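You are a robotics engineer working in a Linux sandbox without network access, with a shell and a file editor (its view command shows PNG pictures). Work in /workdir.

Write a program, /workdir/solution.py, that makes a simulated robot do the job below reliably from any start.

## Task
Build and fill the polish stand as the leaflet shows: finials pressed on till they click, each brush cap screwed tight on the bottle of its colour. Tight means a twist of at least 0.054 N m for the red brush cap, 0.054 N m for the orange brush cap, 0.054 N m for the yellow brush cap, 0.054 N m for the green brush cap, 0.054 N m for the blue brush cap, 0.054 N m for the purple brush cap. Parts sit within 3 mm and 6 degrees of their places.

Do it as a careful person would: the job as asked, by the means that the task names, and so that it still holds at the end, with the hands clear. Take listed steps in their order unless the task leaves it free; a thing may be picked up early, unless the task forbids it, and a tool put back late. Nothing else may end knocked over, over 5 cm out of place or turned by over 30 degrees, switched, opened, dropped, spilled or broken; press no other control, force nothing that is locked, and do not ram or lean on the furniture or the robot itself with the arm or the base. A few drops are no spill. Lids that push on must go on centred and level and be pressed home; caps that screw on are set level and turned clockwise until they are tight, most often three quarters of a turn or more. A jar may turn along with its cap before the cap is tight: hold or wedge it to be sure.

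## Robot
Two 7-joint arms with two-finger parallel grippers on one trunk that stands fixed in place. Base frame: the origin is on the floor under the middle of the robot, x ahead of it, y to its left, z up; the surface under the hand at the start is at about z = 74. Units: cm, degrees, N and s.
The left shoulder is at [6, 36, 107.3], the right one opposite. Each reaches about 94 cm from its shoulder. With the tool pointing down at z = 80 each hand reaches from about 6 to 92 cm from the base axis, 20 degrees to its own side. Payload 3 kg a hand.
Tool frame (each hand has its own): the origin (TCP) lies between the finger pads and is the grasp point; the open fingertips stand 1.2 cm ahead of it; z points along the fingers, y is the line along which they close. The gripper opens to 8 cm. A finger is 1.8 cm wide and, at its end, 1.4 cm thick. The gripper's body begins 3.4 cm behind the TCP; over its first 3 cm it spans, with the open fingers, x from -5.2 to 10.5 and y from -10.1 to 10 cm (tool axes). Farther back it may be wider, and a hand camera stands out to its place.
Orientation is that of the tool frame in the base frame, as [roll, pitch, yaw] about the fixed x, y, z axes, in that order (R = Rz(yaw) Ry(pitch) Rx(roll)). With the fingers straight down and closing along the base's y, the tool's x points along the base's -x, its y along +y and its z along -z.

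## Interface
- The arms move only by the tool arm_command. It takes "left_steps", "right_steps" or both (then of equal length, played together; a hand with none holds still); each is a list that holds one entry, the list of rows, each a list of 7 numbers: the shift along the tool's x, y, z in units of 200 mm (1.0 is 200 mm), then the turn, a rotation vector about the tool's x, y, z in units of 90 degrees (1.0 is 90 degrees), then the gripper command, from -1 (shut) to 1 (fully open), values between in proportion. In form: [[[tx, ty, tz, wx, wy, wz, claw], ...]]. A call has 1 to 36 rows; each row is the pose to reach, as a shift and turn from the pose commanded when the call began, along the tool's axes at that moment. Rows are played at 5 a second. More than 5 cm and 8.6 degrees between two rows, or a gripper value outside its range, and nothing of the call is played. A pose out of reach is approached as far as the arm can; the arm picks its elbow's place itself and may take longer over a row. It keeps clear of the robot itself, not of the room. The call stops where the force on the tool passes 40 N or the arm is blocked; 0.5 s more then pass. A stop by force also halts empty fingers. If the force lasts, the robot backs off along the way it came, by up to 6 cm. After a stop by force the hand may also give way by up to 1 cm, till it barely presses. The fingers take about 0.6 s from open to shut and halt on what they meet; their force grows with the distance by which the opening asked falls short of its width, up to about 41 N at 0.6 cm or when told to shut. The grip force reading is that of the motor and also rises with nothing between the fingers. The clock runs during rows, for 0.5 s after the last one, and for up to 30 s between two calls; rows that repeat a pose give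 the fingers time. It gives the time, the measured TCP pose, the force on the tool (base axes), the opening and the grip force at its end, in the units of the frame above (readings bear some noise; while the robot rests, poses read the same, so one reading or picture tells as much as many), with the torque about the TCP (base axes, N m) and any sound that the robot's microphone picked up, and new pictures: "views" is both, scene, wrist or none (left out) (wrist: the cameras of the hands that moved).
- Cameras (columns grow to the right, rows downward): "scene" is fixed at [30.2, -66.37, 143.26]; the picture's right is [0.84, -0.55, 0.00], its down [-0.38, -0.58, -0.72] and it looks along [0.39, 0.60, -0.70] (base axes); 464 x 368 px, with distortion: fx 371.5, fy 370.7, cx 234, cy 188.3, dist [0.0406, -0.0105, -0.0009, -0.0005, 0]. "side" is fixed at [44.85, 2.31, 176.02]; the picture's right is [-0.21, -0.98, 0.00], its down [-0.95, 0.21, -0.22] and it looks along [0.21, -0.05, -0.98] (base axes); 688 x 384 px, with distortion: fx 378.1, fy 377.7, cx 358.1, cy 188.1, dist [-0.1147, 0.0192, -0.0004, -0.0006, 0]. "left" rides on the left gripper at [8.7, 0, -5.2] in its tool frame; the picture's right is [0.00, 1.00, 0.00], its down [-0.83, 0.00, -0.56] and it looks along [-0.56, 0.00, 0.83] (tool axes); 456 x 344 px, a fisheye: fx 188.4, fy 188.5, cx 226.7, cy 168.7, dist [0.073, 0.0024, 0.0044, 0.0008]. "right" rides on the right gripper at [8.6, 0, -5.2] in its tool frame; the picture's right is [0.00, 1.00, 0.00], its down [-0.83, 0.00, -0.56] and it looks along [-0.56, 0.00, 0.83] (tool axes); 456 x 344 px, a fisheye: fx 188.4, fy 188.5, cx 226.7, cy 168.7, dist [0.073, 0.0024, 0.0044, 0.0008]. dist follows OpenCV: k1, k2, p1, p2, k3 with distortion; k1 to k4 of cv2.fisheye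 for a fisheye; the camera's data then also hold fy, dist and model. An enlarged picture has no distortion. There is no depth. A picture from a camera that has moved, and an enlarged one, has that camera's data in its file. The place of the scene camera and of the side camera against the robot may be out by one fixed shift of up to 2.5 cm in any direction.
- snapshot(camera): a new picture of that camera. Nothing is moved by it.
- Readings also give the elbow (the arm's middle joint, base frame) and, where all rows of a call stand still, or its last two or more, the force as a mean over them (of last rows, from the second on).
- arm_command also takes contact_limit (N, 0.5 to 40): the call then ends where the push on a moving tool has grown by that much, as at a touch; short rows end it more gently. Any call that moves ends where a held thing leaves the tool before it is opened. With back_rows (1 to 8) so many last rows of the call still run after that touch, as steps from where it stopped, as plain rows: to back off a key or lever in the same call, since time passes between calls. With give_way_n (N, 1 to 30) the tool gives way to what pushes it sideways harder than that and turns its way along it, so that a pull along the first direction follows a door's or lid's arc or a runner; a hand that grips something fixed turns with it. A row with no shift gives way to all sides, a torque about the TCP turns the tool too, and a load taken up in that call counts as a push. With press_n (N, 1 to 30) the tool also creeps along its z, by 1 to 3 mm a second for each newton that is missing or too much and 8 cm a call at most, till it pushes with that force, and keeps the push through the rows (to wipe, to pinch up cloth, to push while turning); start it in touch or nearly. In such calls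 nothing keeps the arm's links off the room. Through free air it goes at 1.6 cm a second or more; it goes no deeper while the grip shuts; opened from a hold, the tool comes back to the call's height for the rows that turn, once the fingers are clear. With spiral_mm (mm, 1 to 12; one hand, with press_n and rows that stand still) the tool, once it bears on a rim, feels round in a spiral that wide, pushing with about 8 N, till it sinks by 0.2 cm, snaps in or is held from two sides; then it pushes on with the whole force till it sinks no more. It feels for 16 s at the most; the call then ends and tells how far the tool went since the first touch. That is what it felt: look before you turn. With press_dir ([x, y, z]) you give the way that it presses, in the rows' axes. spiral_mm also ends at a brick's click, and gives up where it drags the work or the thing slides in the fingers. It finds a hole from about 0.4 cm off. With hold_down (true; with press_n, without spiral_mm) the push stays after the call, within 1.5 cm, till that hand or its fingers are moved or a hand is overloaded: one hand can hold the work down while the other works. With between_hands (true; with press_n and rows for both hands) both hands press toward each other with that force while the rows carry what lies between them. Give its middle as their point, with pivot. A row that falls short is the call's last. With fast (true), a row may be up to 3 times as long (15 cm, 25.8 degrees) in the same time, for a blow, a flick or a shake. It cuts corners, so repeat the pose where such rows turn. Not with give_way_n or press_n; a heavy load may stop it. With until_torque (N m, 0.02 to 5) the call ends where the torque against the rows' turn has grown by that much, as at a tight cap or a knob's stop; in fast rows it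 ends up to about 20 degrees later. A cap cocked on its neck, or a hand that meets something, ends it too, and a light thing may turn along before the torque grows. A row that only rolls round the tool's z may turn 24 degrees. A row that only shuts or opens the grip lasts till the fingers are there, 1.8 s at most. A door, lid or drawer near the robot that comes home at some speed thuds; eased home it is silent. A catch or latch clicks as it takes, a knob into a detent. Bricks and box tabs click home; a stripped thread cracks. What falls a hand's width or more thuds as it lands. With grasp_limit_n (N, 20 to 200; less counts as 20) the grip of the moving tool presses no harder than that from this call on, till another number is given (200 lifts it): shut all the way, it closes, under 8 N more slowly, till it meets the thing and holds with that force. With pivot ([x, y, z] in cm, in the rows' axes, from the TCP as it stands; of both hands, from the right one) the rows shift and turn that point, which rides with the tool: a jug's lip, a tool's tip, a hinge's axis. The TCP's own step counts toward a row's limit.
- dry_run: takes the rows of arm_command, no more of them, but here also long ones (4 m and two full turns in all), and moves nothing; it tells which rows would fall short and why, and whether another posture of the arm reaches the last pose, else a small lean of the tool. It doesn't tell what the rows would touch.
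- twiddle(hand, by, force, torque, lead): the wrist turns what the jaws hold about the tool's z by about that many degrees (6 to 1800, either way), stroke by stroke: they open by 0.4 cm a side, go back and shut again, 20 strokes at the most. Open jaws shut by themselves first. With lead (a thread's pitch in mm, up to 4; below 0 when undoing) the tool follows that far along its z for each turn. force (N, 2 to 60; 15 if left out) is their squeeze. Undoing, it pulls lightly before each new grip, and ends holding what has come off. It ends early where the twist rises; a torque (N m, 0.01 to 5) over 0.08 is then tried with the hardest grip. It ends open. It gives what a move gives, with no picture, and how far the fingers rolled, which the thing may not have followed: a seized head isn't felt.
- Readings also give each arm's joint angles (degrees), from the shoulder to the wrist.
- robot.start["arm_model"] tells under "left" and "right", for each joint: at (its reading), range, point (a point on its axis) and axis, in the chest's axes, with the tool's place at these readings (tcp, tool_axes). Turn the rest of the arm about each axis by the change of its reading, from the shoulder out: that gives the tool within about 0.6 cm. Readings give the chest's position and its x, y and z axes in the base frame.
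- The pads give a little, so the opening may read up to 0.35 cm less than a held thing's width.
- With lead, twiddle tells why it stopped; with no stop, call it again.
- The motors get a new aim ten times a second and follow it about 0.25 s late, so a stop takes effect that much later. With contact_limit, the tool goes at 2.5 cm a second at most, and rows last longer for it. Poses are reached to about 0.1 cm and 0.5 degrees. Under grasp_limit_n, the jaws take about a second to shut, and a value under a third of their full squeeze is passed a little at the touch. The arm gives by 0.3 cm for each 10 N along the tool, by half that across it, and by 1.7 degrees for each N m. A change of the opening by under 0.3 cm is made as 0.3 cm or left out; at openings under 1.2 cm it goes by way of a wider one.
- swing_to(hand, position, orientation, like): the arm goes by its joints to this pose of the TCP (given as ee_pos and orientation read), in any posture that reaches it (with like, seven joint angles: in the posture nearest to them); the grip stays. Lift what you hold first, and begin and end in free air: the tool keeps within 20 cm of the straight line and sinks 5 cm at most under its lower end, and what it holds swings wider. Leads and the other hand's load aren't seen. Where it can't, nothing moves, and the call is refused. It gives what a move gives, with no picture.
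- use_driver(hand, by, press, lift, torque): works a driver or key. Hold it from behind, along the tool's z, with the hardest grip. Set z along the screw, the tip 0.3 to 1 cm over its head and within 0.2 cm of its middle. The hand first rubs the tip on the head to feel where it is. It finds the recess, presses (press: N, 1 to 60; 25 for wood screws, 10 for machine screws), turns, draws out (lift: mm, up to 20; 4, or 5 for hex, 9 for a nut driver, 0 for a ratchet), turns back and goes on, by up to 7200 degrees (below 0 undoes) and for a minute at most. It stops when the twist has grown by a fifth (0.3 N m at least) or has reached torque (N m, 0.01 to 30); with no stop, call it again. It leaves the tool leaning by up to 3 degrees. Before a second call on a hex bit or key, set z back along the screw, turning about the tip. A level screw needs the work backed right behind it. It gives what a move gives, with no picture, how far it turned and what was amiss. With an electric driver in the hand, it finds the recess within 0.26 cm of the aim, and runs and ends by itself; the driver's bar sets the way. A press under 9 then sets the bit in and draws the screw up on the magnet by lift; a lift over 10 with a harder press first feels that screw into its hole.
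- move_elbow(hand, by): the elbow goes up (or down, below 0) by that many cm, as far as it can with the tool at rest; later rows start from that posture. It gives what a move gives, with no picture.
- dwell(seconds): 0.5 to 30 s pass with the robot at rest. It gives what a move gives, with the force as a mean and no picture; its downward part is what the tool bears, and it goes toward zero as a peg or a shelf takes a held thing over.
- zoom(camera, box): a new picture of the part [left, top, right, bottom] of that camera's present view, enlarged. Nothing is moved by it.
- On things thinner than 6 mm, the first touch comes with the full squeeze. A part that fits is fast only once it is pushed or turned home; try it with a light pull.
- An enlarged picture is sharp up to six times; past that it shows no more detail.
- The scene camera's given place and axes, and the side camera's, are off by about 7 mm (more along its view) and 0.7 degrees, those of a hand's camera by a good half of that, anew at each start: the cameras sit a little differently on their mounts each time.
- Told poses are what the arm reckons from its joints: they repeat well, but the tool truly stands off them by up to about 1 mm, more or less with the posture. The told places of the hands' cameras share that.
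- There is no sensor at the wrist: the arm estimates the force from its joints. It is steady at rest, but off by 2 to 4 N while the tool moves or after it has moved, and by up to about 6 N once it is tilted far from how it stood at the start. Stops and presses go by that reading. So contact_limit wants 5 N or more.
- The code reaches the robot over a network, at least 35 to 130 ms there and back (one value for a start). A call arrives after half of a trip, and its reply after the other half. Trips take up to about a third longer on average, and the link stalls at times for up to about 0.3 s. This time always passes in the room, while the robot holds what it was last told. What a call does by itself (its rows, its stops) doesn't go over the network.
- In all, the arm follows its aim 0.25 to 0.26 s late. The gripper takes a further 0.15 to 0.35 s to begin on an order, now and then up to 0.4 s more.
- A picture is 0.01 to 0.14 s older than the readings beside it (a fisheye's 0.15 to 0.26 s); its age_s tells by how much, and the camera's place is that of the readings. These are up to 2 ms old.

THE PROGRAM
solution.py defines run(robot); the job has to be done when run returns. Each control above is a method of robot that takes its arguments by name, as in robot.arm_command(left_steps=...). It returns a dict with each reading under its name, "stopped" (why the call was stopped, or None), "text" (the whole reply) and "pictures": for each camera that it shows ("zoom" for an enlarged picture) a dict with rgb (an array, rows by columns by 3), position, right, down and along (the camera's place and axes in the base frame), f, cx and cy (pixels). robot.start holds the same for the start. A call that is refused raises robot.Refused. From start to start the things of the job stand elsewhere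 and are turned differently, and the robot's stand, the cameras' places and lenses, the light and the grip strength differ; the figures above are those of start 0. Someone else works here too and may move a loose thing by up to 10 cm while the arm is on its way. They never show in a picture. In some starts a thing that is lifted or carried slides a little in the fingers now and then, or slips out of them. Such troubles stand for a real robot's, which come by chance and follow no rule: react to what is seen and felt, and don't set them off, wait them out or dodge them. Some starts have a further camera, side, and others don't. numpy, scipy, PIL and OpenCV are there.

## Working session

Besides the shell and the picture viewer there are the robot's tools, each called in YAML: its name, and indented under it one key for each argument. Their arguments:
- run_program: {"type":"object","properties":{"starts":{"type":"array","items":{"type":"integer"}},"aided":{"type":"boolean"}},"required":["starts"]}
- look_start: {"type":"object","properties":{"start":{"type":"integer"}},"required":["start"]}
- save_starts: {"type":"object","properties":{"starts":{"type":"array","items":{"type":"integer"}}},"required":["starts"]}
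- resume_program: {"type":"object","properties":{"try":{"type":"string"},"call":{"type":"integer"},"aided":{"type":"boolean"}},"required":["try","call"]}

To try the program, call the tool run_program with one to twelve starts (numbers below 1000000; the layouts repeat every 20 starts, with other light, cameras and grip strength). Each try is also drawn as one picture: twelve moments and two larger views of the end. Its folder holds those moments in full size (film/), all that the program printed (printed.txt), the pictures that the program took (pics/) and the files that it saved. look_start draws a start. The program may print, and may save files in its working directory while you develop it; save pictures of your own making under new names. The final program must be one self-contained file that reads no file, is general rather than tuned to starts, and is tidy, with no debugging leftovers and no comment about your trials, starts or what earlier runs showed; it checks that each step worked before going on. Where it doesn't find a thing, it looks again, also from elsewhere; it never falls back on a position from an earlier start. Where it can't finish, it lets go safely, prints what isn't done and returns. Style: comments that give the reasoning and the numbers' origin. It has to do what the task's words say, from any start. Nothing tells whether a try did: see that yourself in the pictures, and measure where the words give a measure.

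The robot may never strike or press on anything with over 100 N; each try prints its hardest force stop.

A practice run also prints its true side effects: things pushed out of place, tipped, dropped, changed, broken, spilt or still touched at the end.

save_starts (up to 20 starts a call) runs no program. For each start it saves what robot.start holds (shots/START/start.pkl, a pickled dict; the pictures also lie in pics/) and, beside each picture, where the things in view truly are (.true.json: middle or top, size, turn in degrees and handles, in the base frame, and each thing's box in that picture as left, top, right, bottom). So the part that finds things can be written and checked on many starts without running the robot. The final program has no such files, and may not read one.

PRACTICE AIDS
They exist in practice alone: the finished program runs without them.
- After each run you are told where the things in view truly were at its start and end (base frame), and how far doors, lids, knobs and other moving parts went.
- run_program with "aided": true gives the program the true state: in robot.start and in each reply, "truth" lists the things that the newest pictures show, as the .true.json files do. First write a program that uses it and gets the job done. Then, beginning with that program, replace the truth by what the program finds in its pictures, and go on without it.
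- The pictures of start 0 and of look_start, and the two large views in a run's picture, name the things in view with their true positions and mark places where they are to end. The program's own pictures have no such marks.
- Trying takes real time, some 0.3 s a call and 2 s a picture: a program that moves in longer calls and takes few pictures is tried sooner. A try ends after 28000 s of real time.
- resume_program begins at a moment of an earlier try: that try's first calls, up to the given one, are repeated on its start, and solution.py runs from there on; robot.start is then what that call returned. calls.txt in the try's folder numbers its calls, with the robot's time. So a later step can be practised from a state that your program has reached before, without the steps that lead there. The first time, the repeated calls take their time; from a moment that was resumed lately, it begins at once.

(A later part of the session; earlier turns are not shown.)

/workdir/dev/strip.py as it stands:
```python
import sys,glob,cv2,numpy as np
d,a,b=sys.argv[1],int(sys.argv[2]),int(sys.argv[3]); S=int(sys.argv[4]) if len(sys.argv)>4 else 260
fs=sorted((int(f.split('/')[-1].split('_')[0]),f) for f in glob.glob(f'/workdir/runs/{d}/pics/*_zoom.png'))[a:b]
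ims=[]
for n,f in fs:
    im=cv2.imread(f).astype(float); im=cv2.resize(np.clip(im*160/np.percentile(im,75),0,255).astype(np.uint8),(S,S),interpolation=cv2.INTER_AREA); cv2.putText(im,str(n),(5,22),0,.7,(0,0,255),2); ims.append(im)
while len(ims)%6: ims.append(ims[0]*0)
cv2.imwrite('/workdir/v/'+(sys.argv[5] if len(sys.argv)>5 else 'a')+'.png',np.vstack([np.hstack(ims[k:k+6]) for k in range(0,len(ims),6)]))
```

```bash
cd /workdir && ls runs/045_start222/pics | grep zoom.png | sort -n | awk '{print NR-1, $0}' | sed -n '112,150p' | tr '\n' ' '; grep -n zoom runs/045_start222/calls.txt | awk '{print NR-1, $0}' | sed -n '108,125p'; python3 dev/strip.py 045_start222 108 132 260
```

```text
111 502_zoom.png 112 508_zoom.png 113 512_zoom.png 114 520_zoom.png 115 524_zoom.png 116 528_zoom.png 117 530_zoom.png 118 533_zoom.png 119 536_zoom.png 120 538_zoom.png 121 540_zoom.png 122 542_zoom.png 123 544_zoom.png 124 546_zoom.png 125 550_zoom.png 126 552_zoom.png 127 554_zoom.png 128 556_zoom.png 129 558_zoom.png 130 560_zoom.png 131 562_zoom.png 132 564_zoom.png 133 567_zoom.png 134 570_zoom.png 135 572_zoom.png 136 574_zoom.png 137 576_zoom.png 138 578_zoom.png 139 580_zoom.png 140 583_zoom.png 141 585_zoom.png 142 587_zoom.png 143 590_zoom.png 144 592_zoom.png 145 594_zoom.png 146 596_zoom.png 147 598_zoom.png 148 601_zoom.png 149 604_zoom.png 107 439:439 1007.7 s zoom
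108 443:443 1015.8 s zoom
109 447:447 1021.7 s zoom
110 452:452 1029.3 s zoom
111 453:453 1029.4 s zoom
112 459:459 1043.0 s zoom
113 462:462 1046.6 s zoom
114 469:469 1113.2 s zoom
115 473:473 1122.6 s zoom
116 477:477 1130.3 s zoom
117 479:479 1133.8 s zoom
118 482:482 1139.5 s zoom
119 485:485 1147.7 s zoom
120 487:487 1149.9 s zoom
121 489:489 1152.5 s zoom
122 491:491 1154.8 s zoom
123 493:493 1157.5 s zoom
124 495:495 1161.1 s zoom
```

View /workdir/v/a.png

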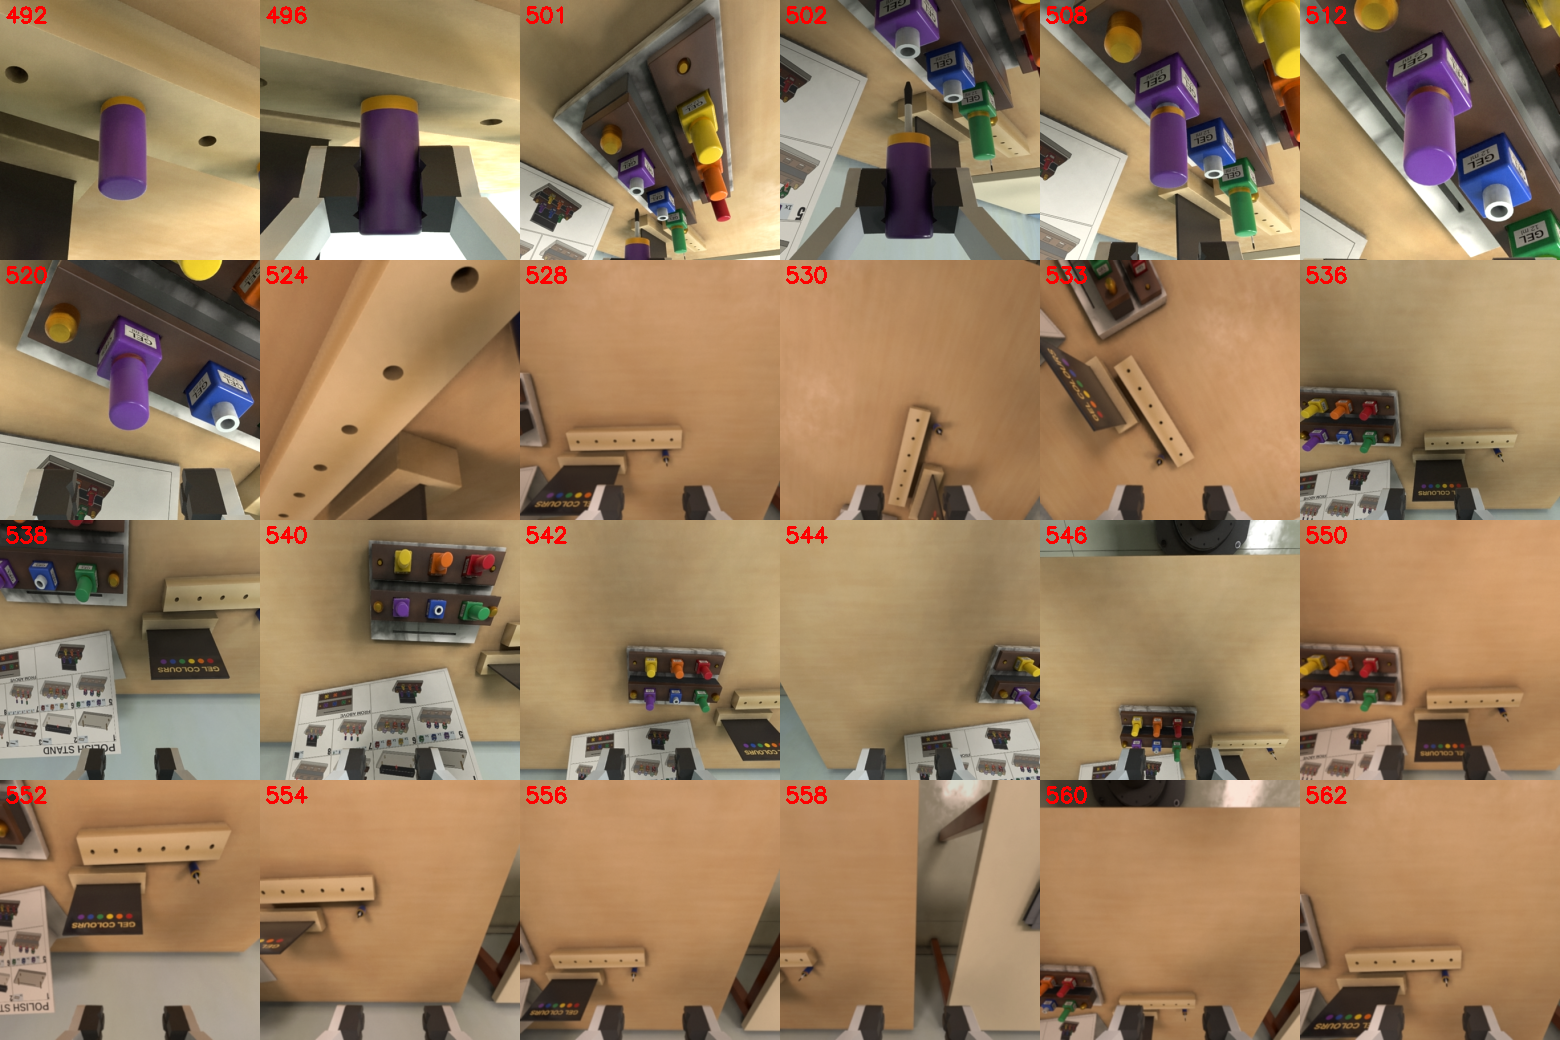

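```bash
cd /workdir && python3 dev/strip.py 045_start222 78 108 260; python3 dev/strip.py 045_start222 0 18 260 b
```

```text
(no output)
```

View /workdir/v/a.png

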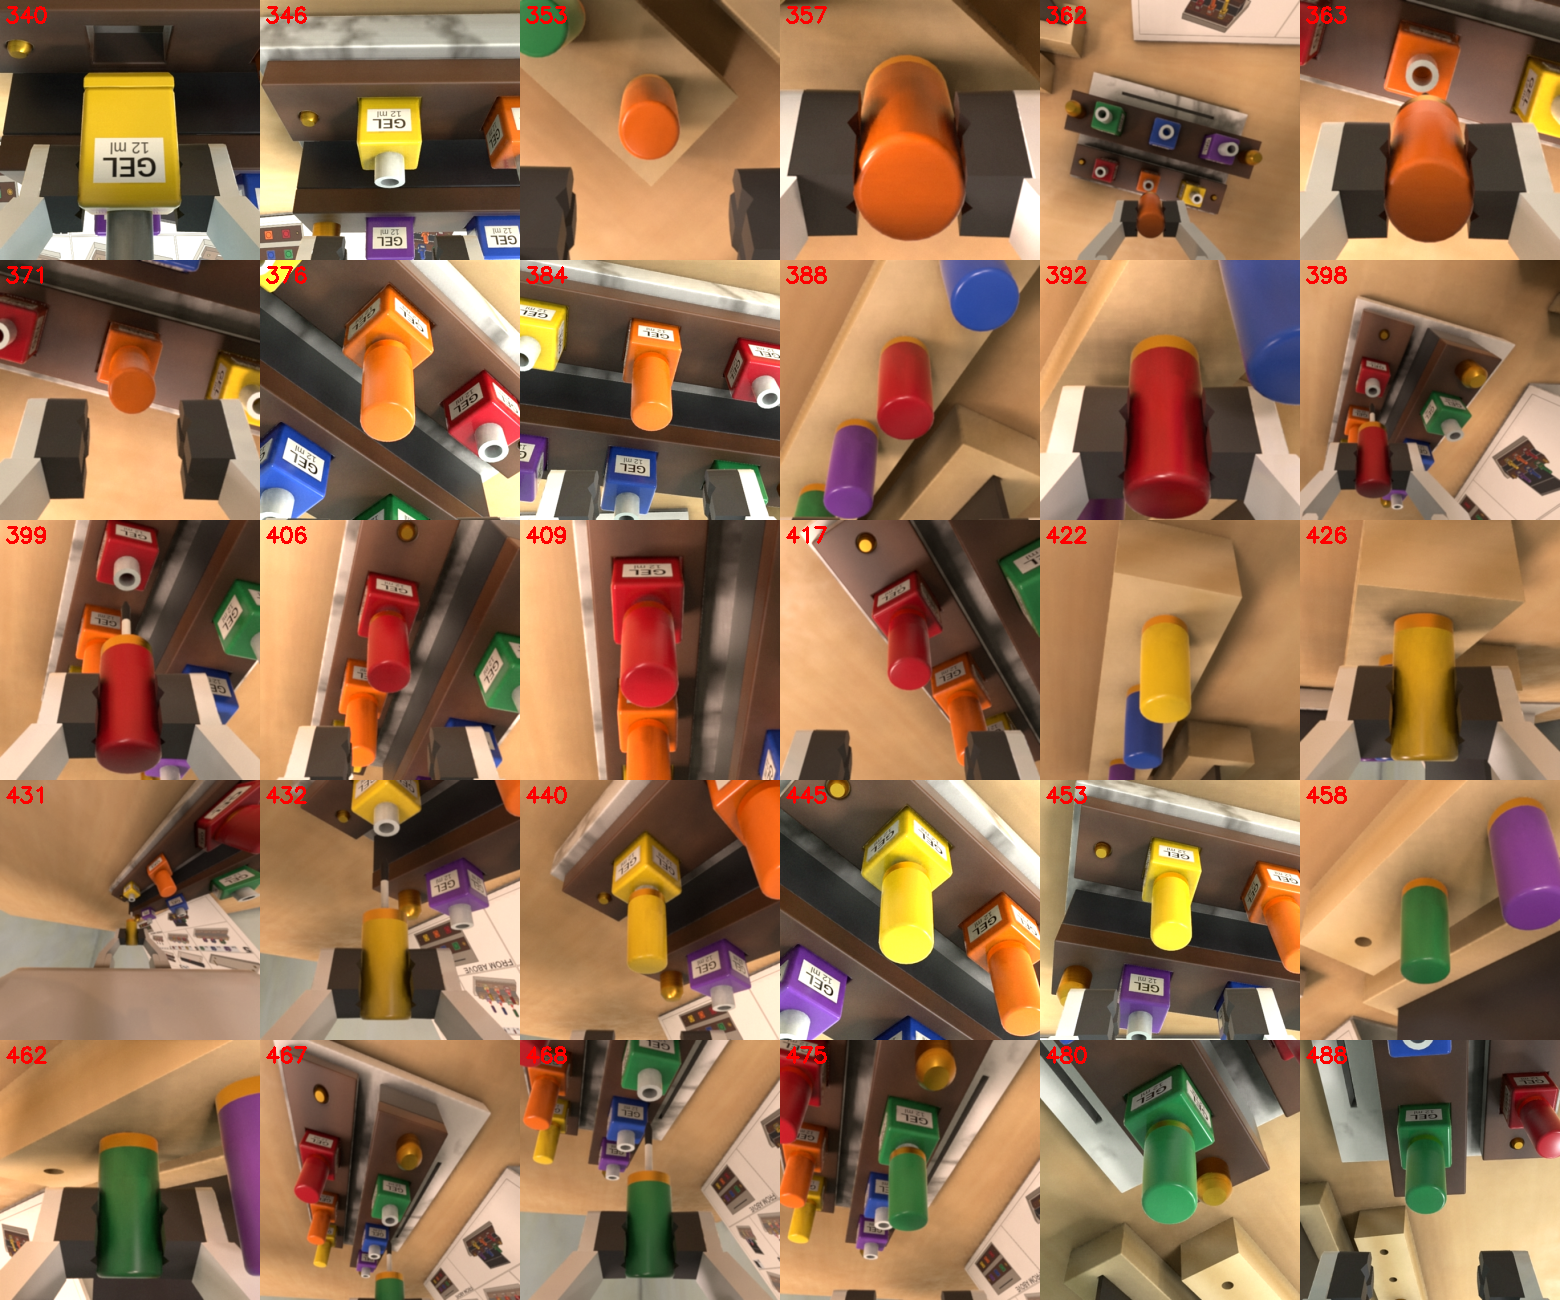

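View /workdir/v/b.png

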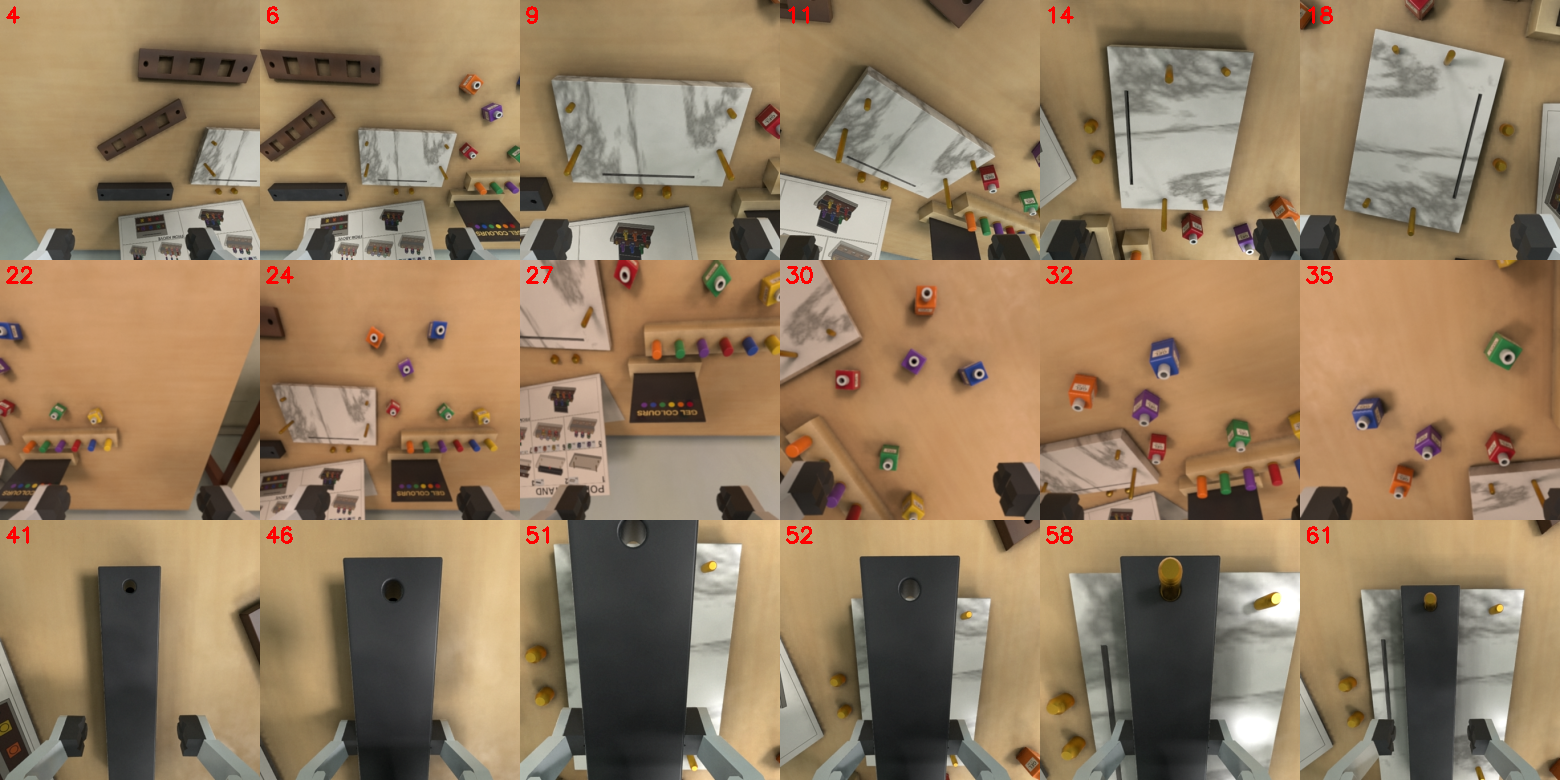

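```bash
cd /workdir && ls runs/045_start222/film; cat runs/045_start222/pics/426_zoom.json; echo; cat runs/045_start222/pics/422_zoom.json; echo; cat src/g_plan.py; cat src/c_parts.py
```

```text
00_0s.png
01_37s.png
02_114s.png
03_170s.png
04_239s.png
05_329s.png
06_525s.png
07_804s.png
08_1045s.png
09_1232s.png
10_1521s.png
11_1761s.png
{"position": [71.19, 31.86, 81.1], "right": [0.9664, 0.2573, -0.0021], "down": [0.1341, -0.4963, 0.8577], "along": [0.2196, -0.8291, -0.5141], "f": 584.2, "cx": 202.3, "cy": 78.7, "age_s": 0.247}
{"position": [71.27, 31.78, 87.18], "right": [0.9664, 0.2571, -0.0026], "down": [0.1344, -0.4964, 0.8577], "along": [0.2193, -0.8292, -0.5143], "f": 604.0, "cx": 206.2, "cy": 356.0, "age_s": 0.251}

# ----------------------------------------------------------------------------------------------
# Choosing grasps.
# ----------------------------------------------------------------------------------------------

Grasp = collections.namedtuple("Grasp", "pose width cost")  # the tool's pose in the thing's frame
Move = collections.namedtuple("Move", "arm grasp cost index tools")  # tools: the poses at both ends
OPEN_BY = 1.2  # the fingers come down this much wider than the thing
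LET_GO_BY = 0.7  # twice what the pads give, and little enough for the room between bottles
SIGN_HELD = SIGN_HEIGHT - 1.1  # the pads then just cover the corner


def grasps(kind):
    """The ways to hold a kind of thing, apart from those that its symmetry repeats.

    Each puts the middle of the pads at a point of the thing, with the hand tilted about the line
    along which the fingers close, which lengthens the reach.
    """
    def ways(point, yaw, width, tilts, best_tilt=0, cost=0.0):
        return [Grasp(pose(point) @ tool_down(yaw, tilt) @ pose(-PADS), width,
                      cost + (abs(tilt - best_tilt) / 40) ** 2) for tilt in tilts]

    def fallen(heights, length, width):
        """Steep grasps, so far off the axis that the fingertips clear what the thing lies on. In a
        tight spot it is taken by top and foot, or just by its upper side."""
        for z, tilt, sign in itertools.product(heights, (35, 45, 55, 65, 90), (-1, 1)):
            tip = 0.8 * math.sin(math.radians(tilt)) + 0.9 * math.cos(math.radians(tilt))
            yield from ways((-sign * max(0, tip + 0.3 - width / 2), 0, z), 0, width, [sign * tilt], sign * tilt, 3)
        tight = ((0, length, 0.4), (90, width, 0.4), (90, width, width / 2 - 0.2))
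        for (yaw, span, out), flip in itertools.product(tight, (0, 180)):
            for way in ways(out * Z, yaw + flip, span, (-30, -15, 0, 15, 30), 0, 3 + out):
                yield way._replace(pose=shift(z=length / 2) @ turn(90 * X) @ way.pose)

    upright = (-45, -30, -15, 0, 15, 25, 35, 45, 55)
    if kind == "riser":
        # Leaning back lets the camera see the riser's end, which tells if it slides along.
        return [g for x in (-1, -2.5, 1)
                for g in ways((x, 0, 2.2), 0, 4.6, (-20, -10, 0, 15), -20, abs(x + 1) / 4)]
    if kind == "bar":
        # With the fingers in two wells, nothing sticks out at the sides, where there is no room.
        web = WELL_PITCH - 2 * WELL_HALF
        return ([g for x in (-3, 3) for g in ways((x, 0, 1.1), 90, web, (0, 10), 0)]
                + ways((-1, 0, 1.3), 0, 4.6, (-20, 0), -20, 2))
    if kind == "sign":
        # By an upper corner, leaning outward along the sign, with the camera on either side.
        tilts = spread(-60, 15, 7.5)
        return [g for x, yaw in ((5.9, 0), (-5.9, 180)) for flip in (1, -1)
                for g in ways((x, 0, SIGN_HELD), yaw + 90 - 90 * flip, 0.4, flip * tilts, -25 * flip)]
    if kind == "finial":
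        return [*(g for z in (1.1, 1.3, 1.45) for g in ways((0, 0, z), 0, 1.6, upright, 0, 2 * (z - 1.1))),
                *fallen((1.1, 1.45), FINIAL_HEIGHT, 1.6)]
    if kind == "bottle":
        # A high grip takes the hand over the caps in the rack; the round neck allows any turn.
        return [*(g for z in (2.8, 3.2, 3.6) for g in ways((0, 0, z), 0, 2.6, upright, 0, 4 * (z - 2.8) ** 2)),
                *(g for yaw in range(0, 90, 15) for g in ways((0, 0, 4.6), yaw, 1.2, (0, 15, 25), 0, 8)),
                *fallen((2.0, 2.8, 3.2), NECK_TOP, 2.6)]
    return [*ways((0, 0, 2.3), 0, 1.75, upright), *fallen((1.5, 2.3), CAP_HEIGHT, 1.75)]


def on_corner(grasp, lean, inward=0.0):
    """The sign, in its own frame, set on the corner that lies under the hand and shifted inward."""
    end = math.copysign(1, grasp[0, 3])
    return shift(end * (SIGN_HALF - inward)) @ turn(end * lean * Y) @ shift(-end * SIGN_HALF)


def hand_cost(arm, T, gap, obstacles, slack=0.0):
    """How awkward it is to have the hand here and to come and go by the way straight up, for
    which its fingers should close along a level line."""
    if T[2, 2] > -0.2 or abs(T[2, 1]) > 0.6:
        return math.inf
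    cost = arm.strain(T) + arm.strain(shift(z=6) @ T) + (T[2, 1] / 0.175) ** 2
    if cost < math.inf:
        room = slack + min(arm.room(shift(z=z) @ T, obstacles, gap) for z in (0, 3))
        cost += math.inf if room < 0.15 else 0.25 / min(room, 1.5)
    return cost


def best_spin(arm, thing, T, grasp, gap, obstacles):
    """Of the turns that leave a thing at pose T looking the same, the one that suits the hand
    best, and its cost."""
    spins = [turn(angle * Z) for angle in thing.shape.turns]
    costs = [hand_cost(arm, T @ spin @ grasp, gap, obstacles) for spin in spins]
    return spins[int(np.argmin(costs))], min(costs)


def moves(arms, thing, start, end, things, wider=0.0):
    """The ways for the arms to take a thing from one pose to another, the easiest first. A grasp
    that has been tried on it before gives way to a fresh one."""
    obstacles = Obstacles([other for other in things if other is not thing])
    ends = ((start, OPEN_BY + wider), (end, LET_GO_BY))
    queue = [(grasp.cost + 0.5 * thing.tried[arm, index], index, arm.side, arm, grasp, [])
             for arm in arms for index, grasp in enumerate(grasps(thing.kind))]
    heapq.heapify(queue)
    while queue:  # costs only grow, so the two ends need be weighed only for the front runner
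        cost, index, side, arm, grasp, spins = heapq.heappop(queue)
        if len(spins) == len(ends):
            tools = [T @ spin @ grasp.pose for (T, _), spin in zip(ends, spins)]
            yield Move(arm, grasp._replace(pose=spins[0] @ grasp.pose), cost, index, tools)
        else:
            T, opening = ends[len(spins)]
            spin, extra = best_spin(arm, thing, T, grasp.pose, grasp.width + opening, obstacles)
            if extra < math.inf:
                heapq.heappush(queue, (cost + extra, index, side, arm, grasp, spins + [spin]))


# ----------------------------------------------------------------------------------------------
# The parts.
# ----------------------------------------------------------------------------------------------

# The parts' sizes were measured in enlarged pictures from the hand cameras, the depths of holes by
# touch. In the slab's frame x points to the right and y to the back, as the leaflet draws it.
SLAB_HEIGHT, RISER_HEIGHT, BAR_HEIGHT = 2.2, 3.4, 1.4
POST_X, POST_Y, POST_TOP = 9.8, 1.2, 8.0  # the tall posts
PIN_Y, PIN_TOP = -5.0, 3.9  # the short pins in front of them
SLOT_Y, SLOT_DEPTH = 6.2, 1.6
WELL_PITCH, WELL_HALF = 6.0, 1.37
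FINIAL_HEIGHT, NECK_TOP, CAP_HEIGHT, STEM = 1.82, 4.7, 3.57, 2.8
RACK_HEIGHT, RACK_PITCH = 3.4, 4.2
SIGN_HALF, SIGN_HEIGHT, HOLDER_HEIGHT, HOLDER_FLOOR = 7.0, 16.5, 2.95, 0.4
ROUND = tuple(range(0, 360, 15))
LONG, SMALL = ("riser", "bar", "sign"), ("finial", "bottle", "cap")


def slab_shape():
    shape = Shape((0,), 1.5).box(11.8, 8.0, 0, SLAB_HEIGHT)
    shape.frame(0, SLOT_Y, SLAB_HEIGHT, SIGN_HALF + 0.06, 0.25, Z, -1, 0.0, (1, 0))
    for x, (y, top) in itertools.product((-POST_X, POST_X), ((POST_Y, POST_TOP), (PIN_Y, PIN_TOP))):
        shape.lathe(x, y, [(0.4, SLAB_HEIGHT), (0.4, top - 0.32), (0.29, top - 0.02)], painted=False)
    return shape


def beam_shape(height, wells):
    """The riser or a well bar: a block with a hole for a post near each end."""
    shape = Shape((0, 180), 1.0).box(11.19, 2.29, 0, height, 0.09)
    for x in (-POST_X, POST_X):
        shape.ring(x, 0, height, 0.46, Z, -1, 0.05, (0.5, 0.3))
    for well in wells:
        shape.frame(well, 0, height, WELL_HALF, WELL_HALF, Z, -1, 0.05)
        shape.bare(lambda x, y, z: (abs(x - well) < WELL_HALF + 0.2) & (abs(y) < WELL_HALF + 0.2))
    return shape


def bottle_shape():
    """A square body on a narrower foot, with a label on each side and an open neck."""
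    half, shoulder = 1.31, 3.62
    shape = Shape((0, 90, 180, 270), 0.5).box(half, half, 0, shoulder, 0.27, foot=0)
    shape.frame(0, 0, 0.14, 1.29, 1.29, -Z, 1, 0.03, (0.5, 0.3))
    for out in (X, Y, -X, -Y):
        left, right = (half * out + side * np.cross(Z, out) for side in (-0.9, 0.9))
        label = [left + 1.92 * Z, right + 1.92 * Z, right + 3.03 * Z, left + 3.03 * Z]
        for k in range(4):
            shape.line(label[k - 1], label[k], out, out, 0.0, (0, 1))
    shape.bare(lambda x, y, z: (abs(z - 2.5) < 0.75) | (np.hypot(x, y) < 0.8))
    shape.lathe(0, 0, [(0.615, shoulder), (0.615, NECK_TOP)], painted=False)
    shape.ring(0, 0, NECK_TOP, 0.378, Z, -1, 0.0, (1, 0.7))
    return shape


def cap_shape(with_stem):
    """A brush cap; its frame lies at the rim, so the stem reaches below 0."""
    shape = Shape(ROUND, 0.5).lathe(0, 0, [(0.9, 0), (0.85, CAP_HEIGHT)], 0.11)
    shape.ring(0, 0, 0.42, 0.9, None, weights=(0, 0.4))
    if with_stem:
        stem = [(0.08, -STEM), (0.2, -2.3), (0.19, -1.6), (0.16, -1.5), (0.16, 0)]
        shape.lathe(0, 0, stem, painted=False, foot=0.5)
        shape.ring(0, 0, -1.55, 0.16, None, weights=(0, 0.5))  # where the black brush begins
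    return shape


def sign_shape():
    """A black plate with print near its top. Its creases are black on black and do not show."""
    return Shape().box(SIGN_HALF, 0.2, 0, SIGN_HEIGHT, 0.03, foot=1, crease=0).bare(lambda x, y, z: z > 10.5)


SHAPES = dict(
    slab=slab_shape(),
    riser=beam_shape(RISER_HEIGHT, ()),
    bar=beam_shape(BAR_HEIGHT, (-WELL_PITCH, 0, WELL_PITCH)),
    finial=Shape(ROUND, 0.4).lathe(0, 0, [(0.8, 0), (0.8, 1.34), (0.5, FINIAL_HEIGHT)]),
    bottle=bottle_shape(),
    cap=cap_shape(True),
    rack=Shape((0, 180)).box(12.7, 2.2, 0, RACK_HEIGHT, 0.03),
    sign=sign_shape(),
    holder=Shape((0, 180)).box(8.0, 2.5, 0, HOLDER_HEIGHT, 0.03),
    leaflet=Shape((0,), 1.5).box(21.0, 0.05, 0, 29.7, 0.0, foot=1).bare(lambda x, y, z: (abs(x) < 20) & (z > 1)),
    # What shows of a cap in the rack, and of the sign in its holder.
    knob=cap_shape(False),
    board=Shape((0, 180)).box(SIGN_HALF, 0.2, 0, SIGN_HEIGHT + HOLDER_FLOOR - HOLDER_HEIGHT, 0.03, foot=1))

PADS = 0.4 * Z  # the middle of the pads in the tool frame


@functools.cache
def hand_shape(gap):
    """The hand in the tool frame: sizes from the task sheet, the fingers' taper from pictures."""
    shape = Shape()
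    blocks = [(-2.4, 2.4, -10.1, 10.1, -6.0, -3.4), (-2.9, 2.9, -10.1, 10.1, -11.0, -6.0),  # body
              (-5.2, -2.0, -1.4, 1.4, -8.3, -4.6),  # cable block
              (7.3, 10.8, -1.3, 1.3, -8.4, -5.0), (2.0, 8.0, -1.3, 1.3, -10.3, -7.0)]  # camera, stalk
    for side in (-1, 1):
        for half, inner, outer, back, front in ((0.9, 0, 1.45, -0.75, 1.2), (1.1, 0.2, 2.0, -1.6, -0.75),
                                                (1.15, 0.3, 2.6, -3.4, -1.6)):
            blocks.append((-half, half, *sorted(side * (gap / 2 + y) for y in (inner, outer)), back, front))
    for block in np.reshape(blocks, (-1, 3, 2)):
        shape.solid(block.mean(1), (block[:, 1] - block[:, 0]) / 2)
    return shape.solid((0, 0, -19.0), (5.0, 5.0, 8.0), True)  # wrist


class Thing:
    """Something on the table. Its pose T is None while its place is not known."""

    def __init__(self, kind, colour, name=None, T=None):
        self.kind, self.colour, self.name, self.T = kind, colour, name or kind, T
        self.shape = SHAPES[kind]
        self.base = None  # the thing that it sits on or in
        self.tried = collections.Counter()  # how often each grasp has been used on it

    def corners(self, T=None):
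        return apply(self.T if T is None else T, self.shape.corners().reshape(-1, 3))
```

```bash
cd /workdir && python3 -c "
import cv2,numpy as np
ims=[cv2.resize(cv2.imread(f'runs/045_start222/pics/{n}_zoom.png'),(520,520)) for n in (422,426,432,467,502,508)]
cv2.imwrite('v/a.png',np.vstack([np.hstack(ims[:3]),np.hstack(ims[3:])]))"
```

```text
(no output)
```

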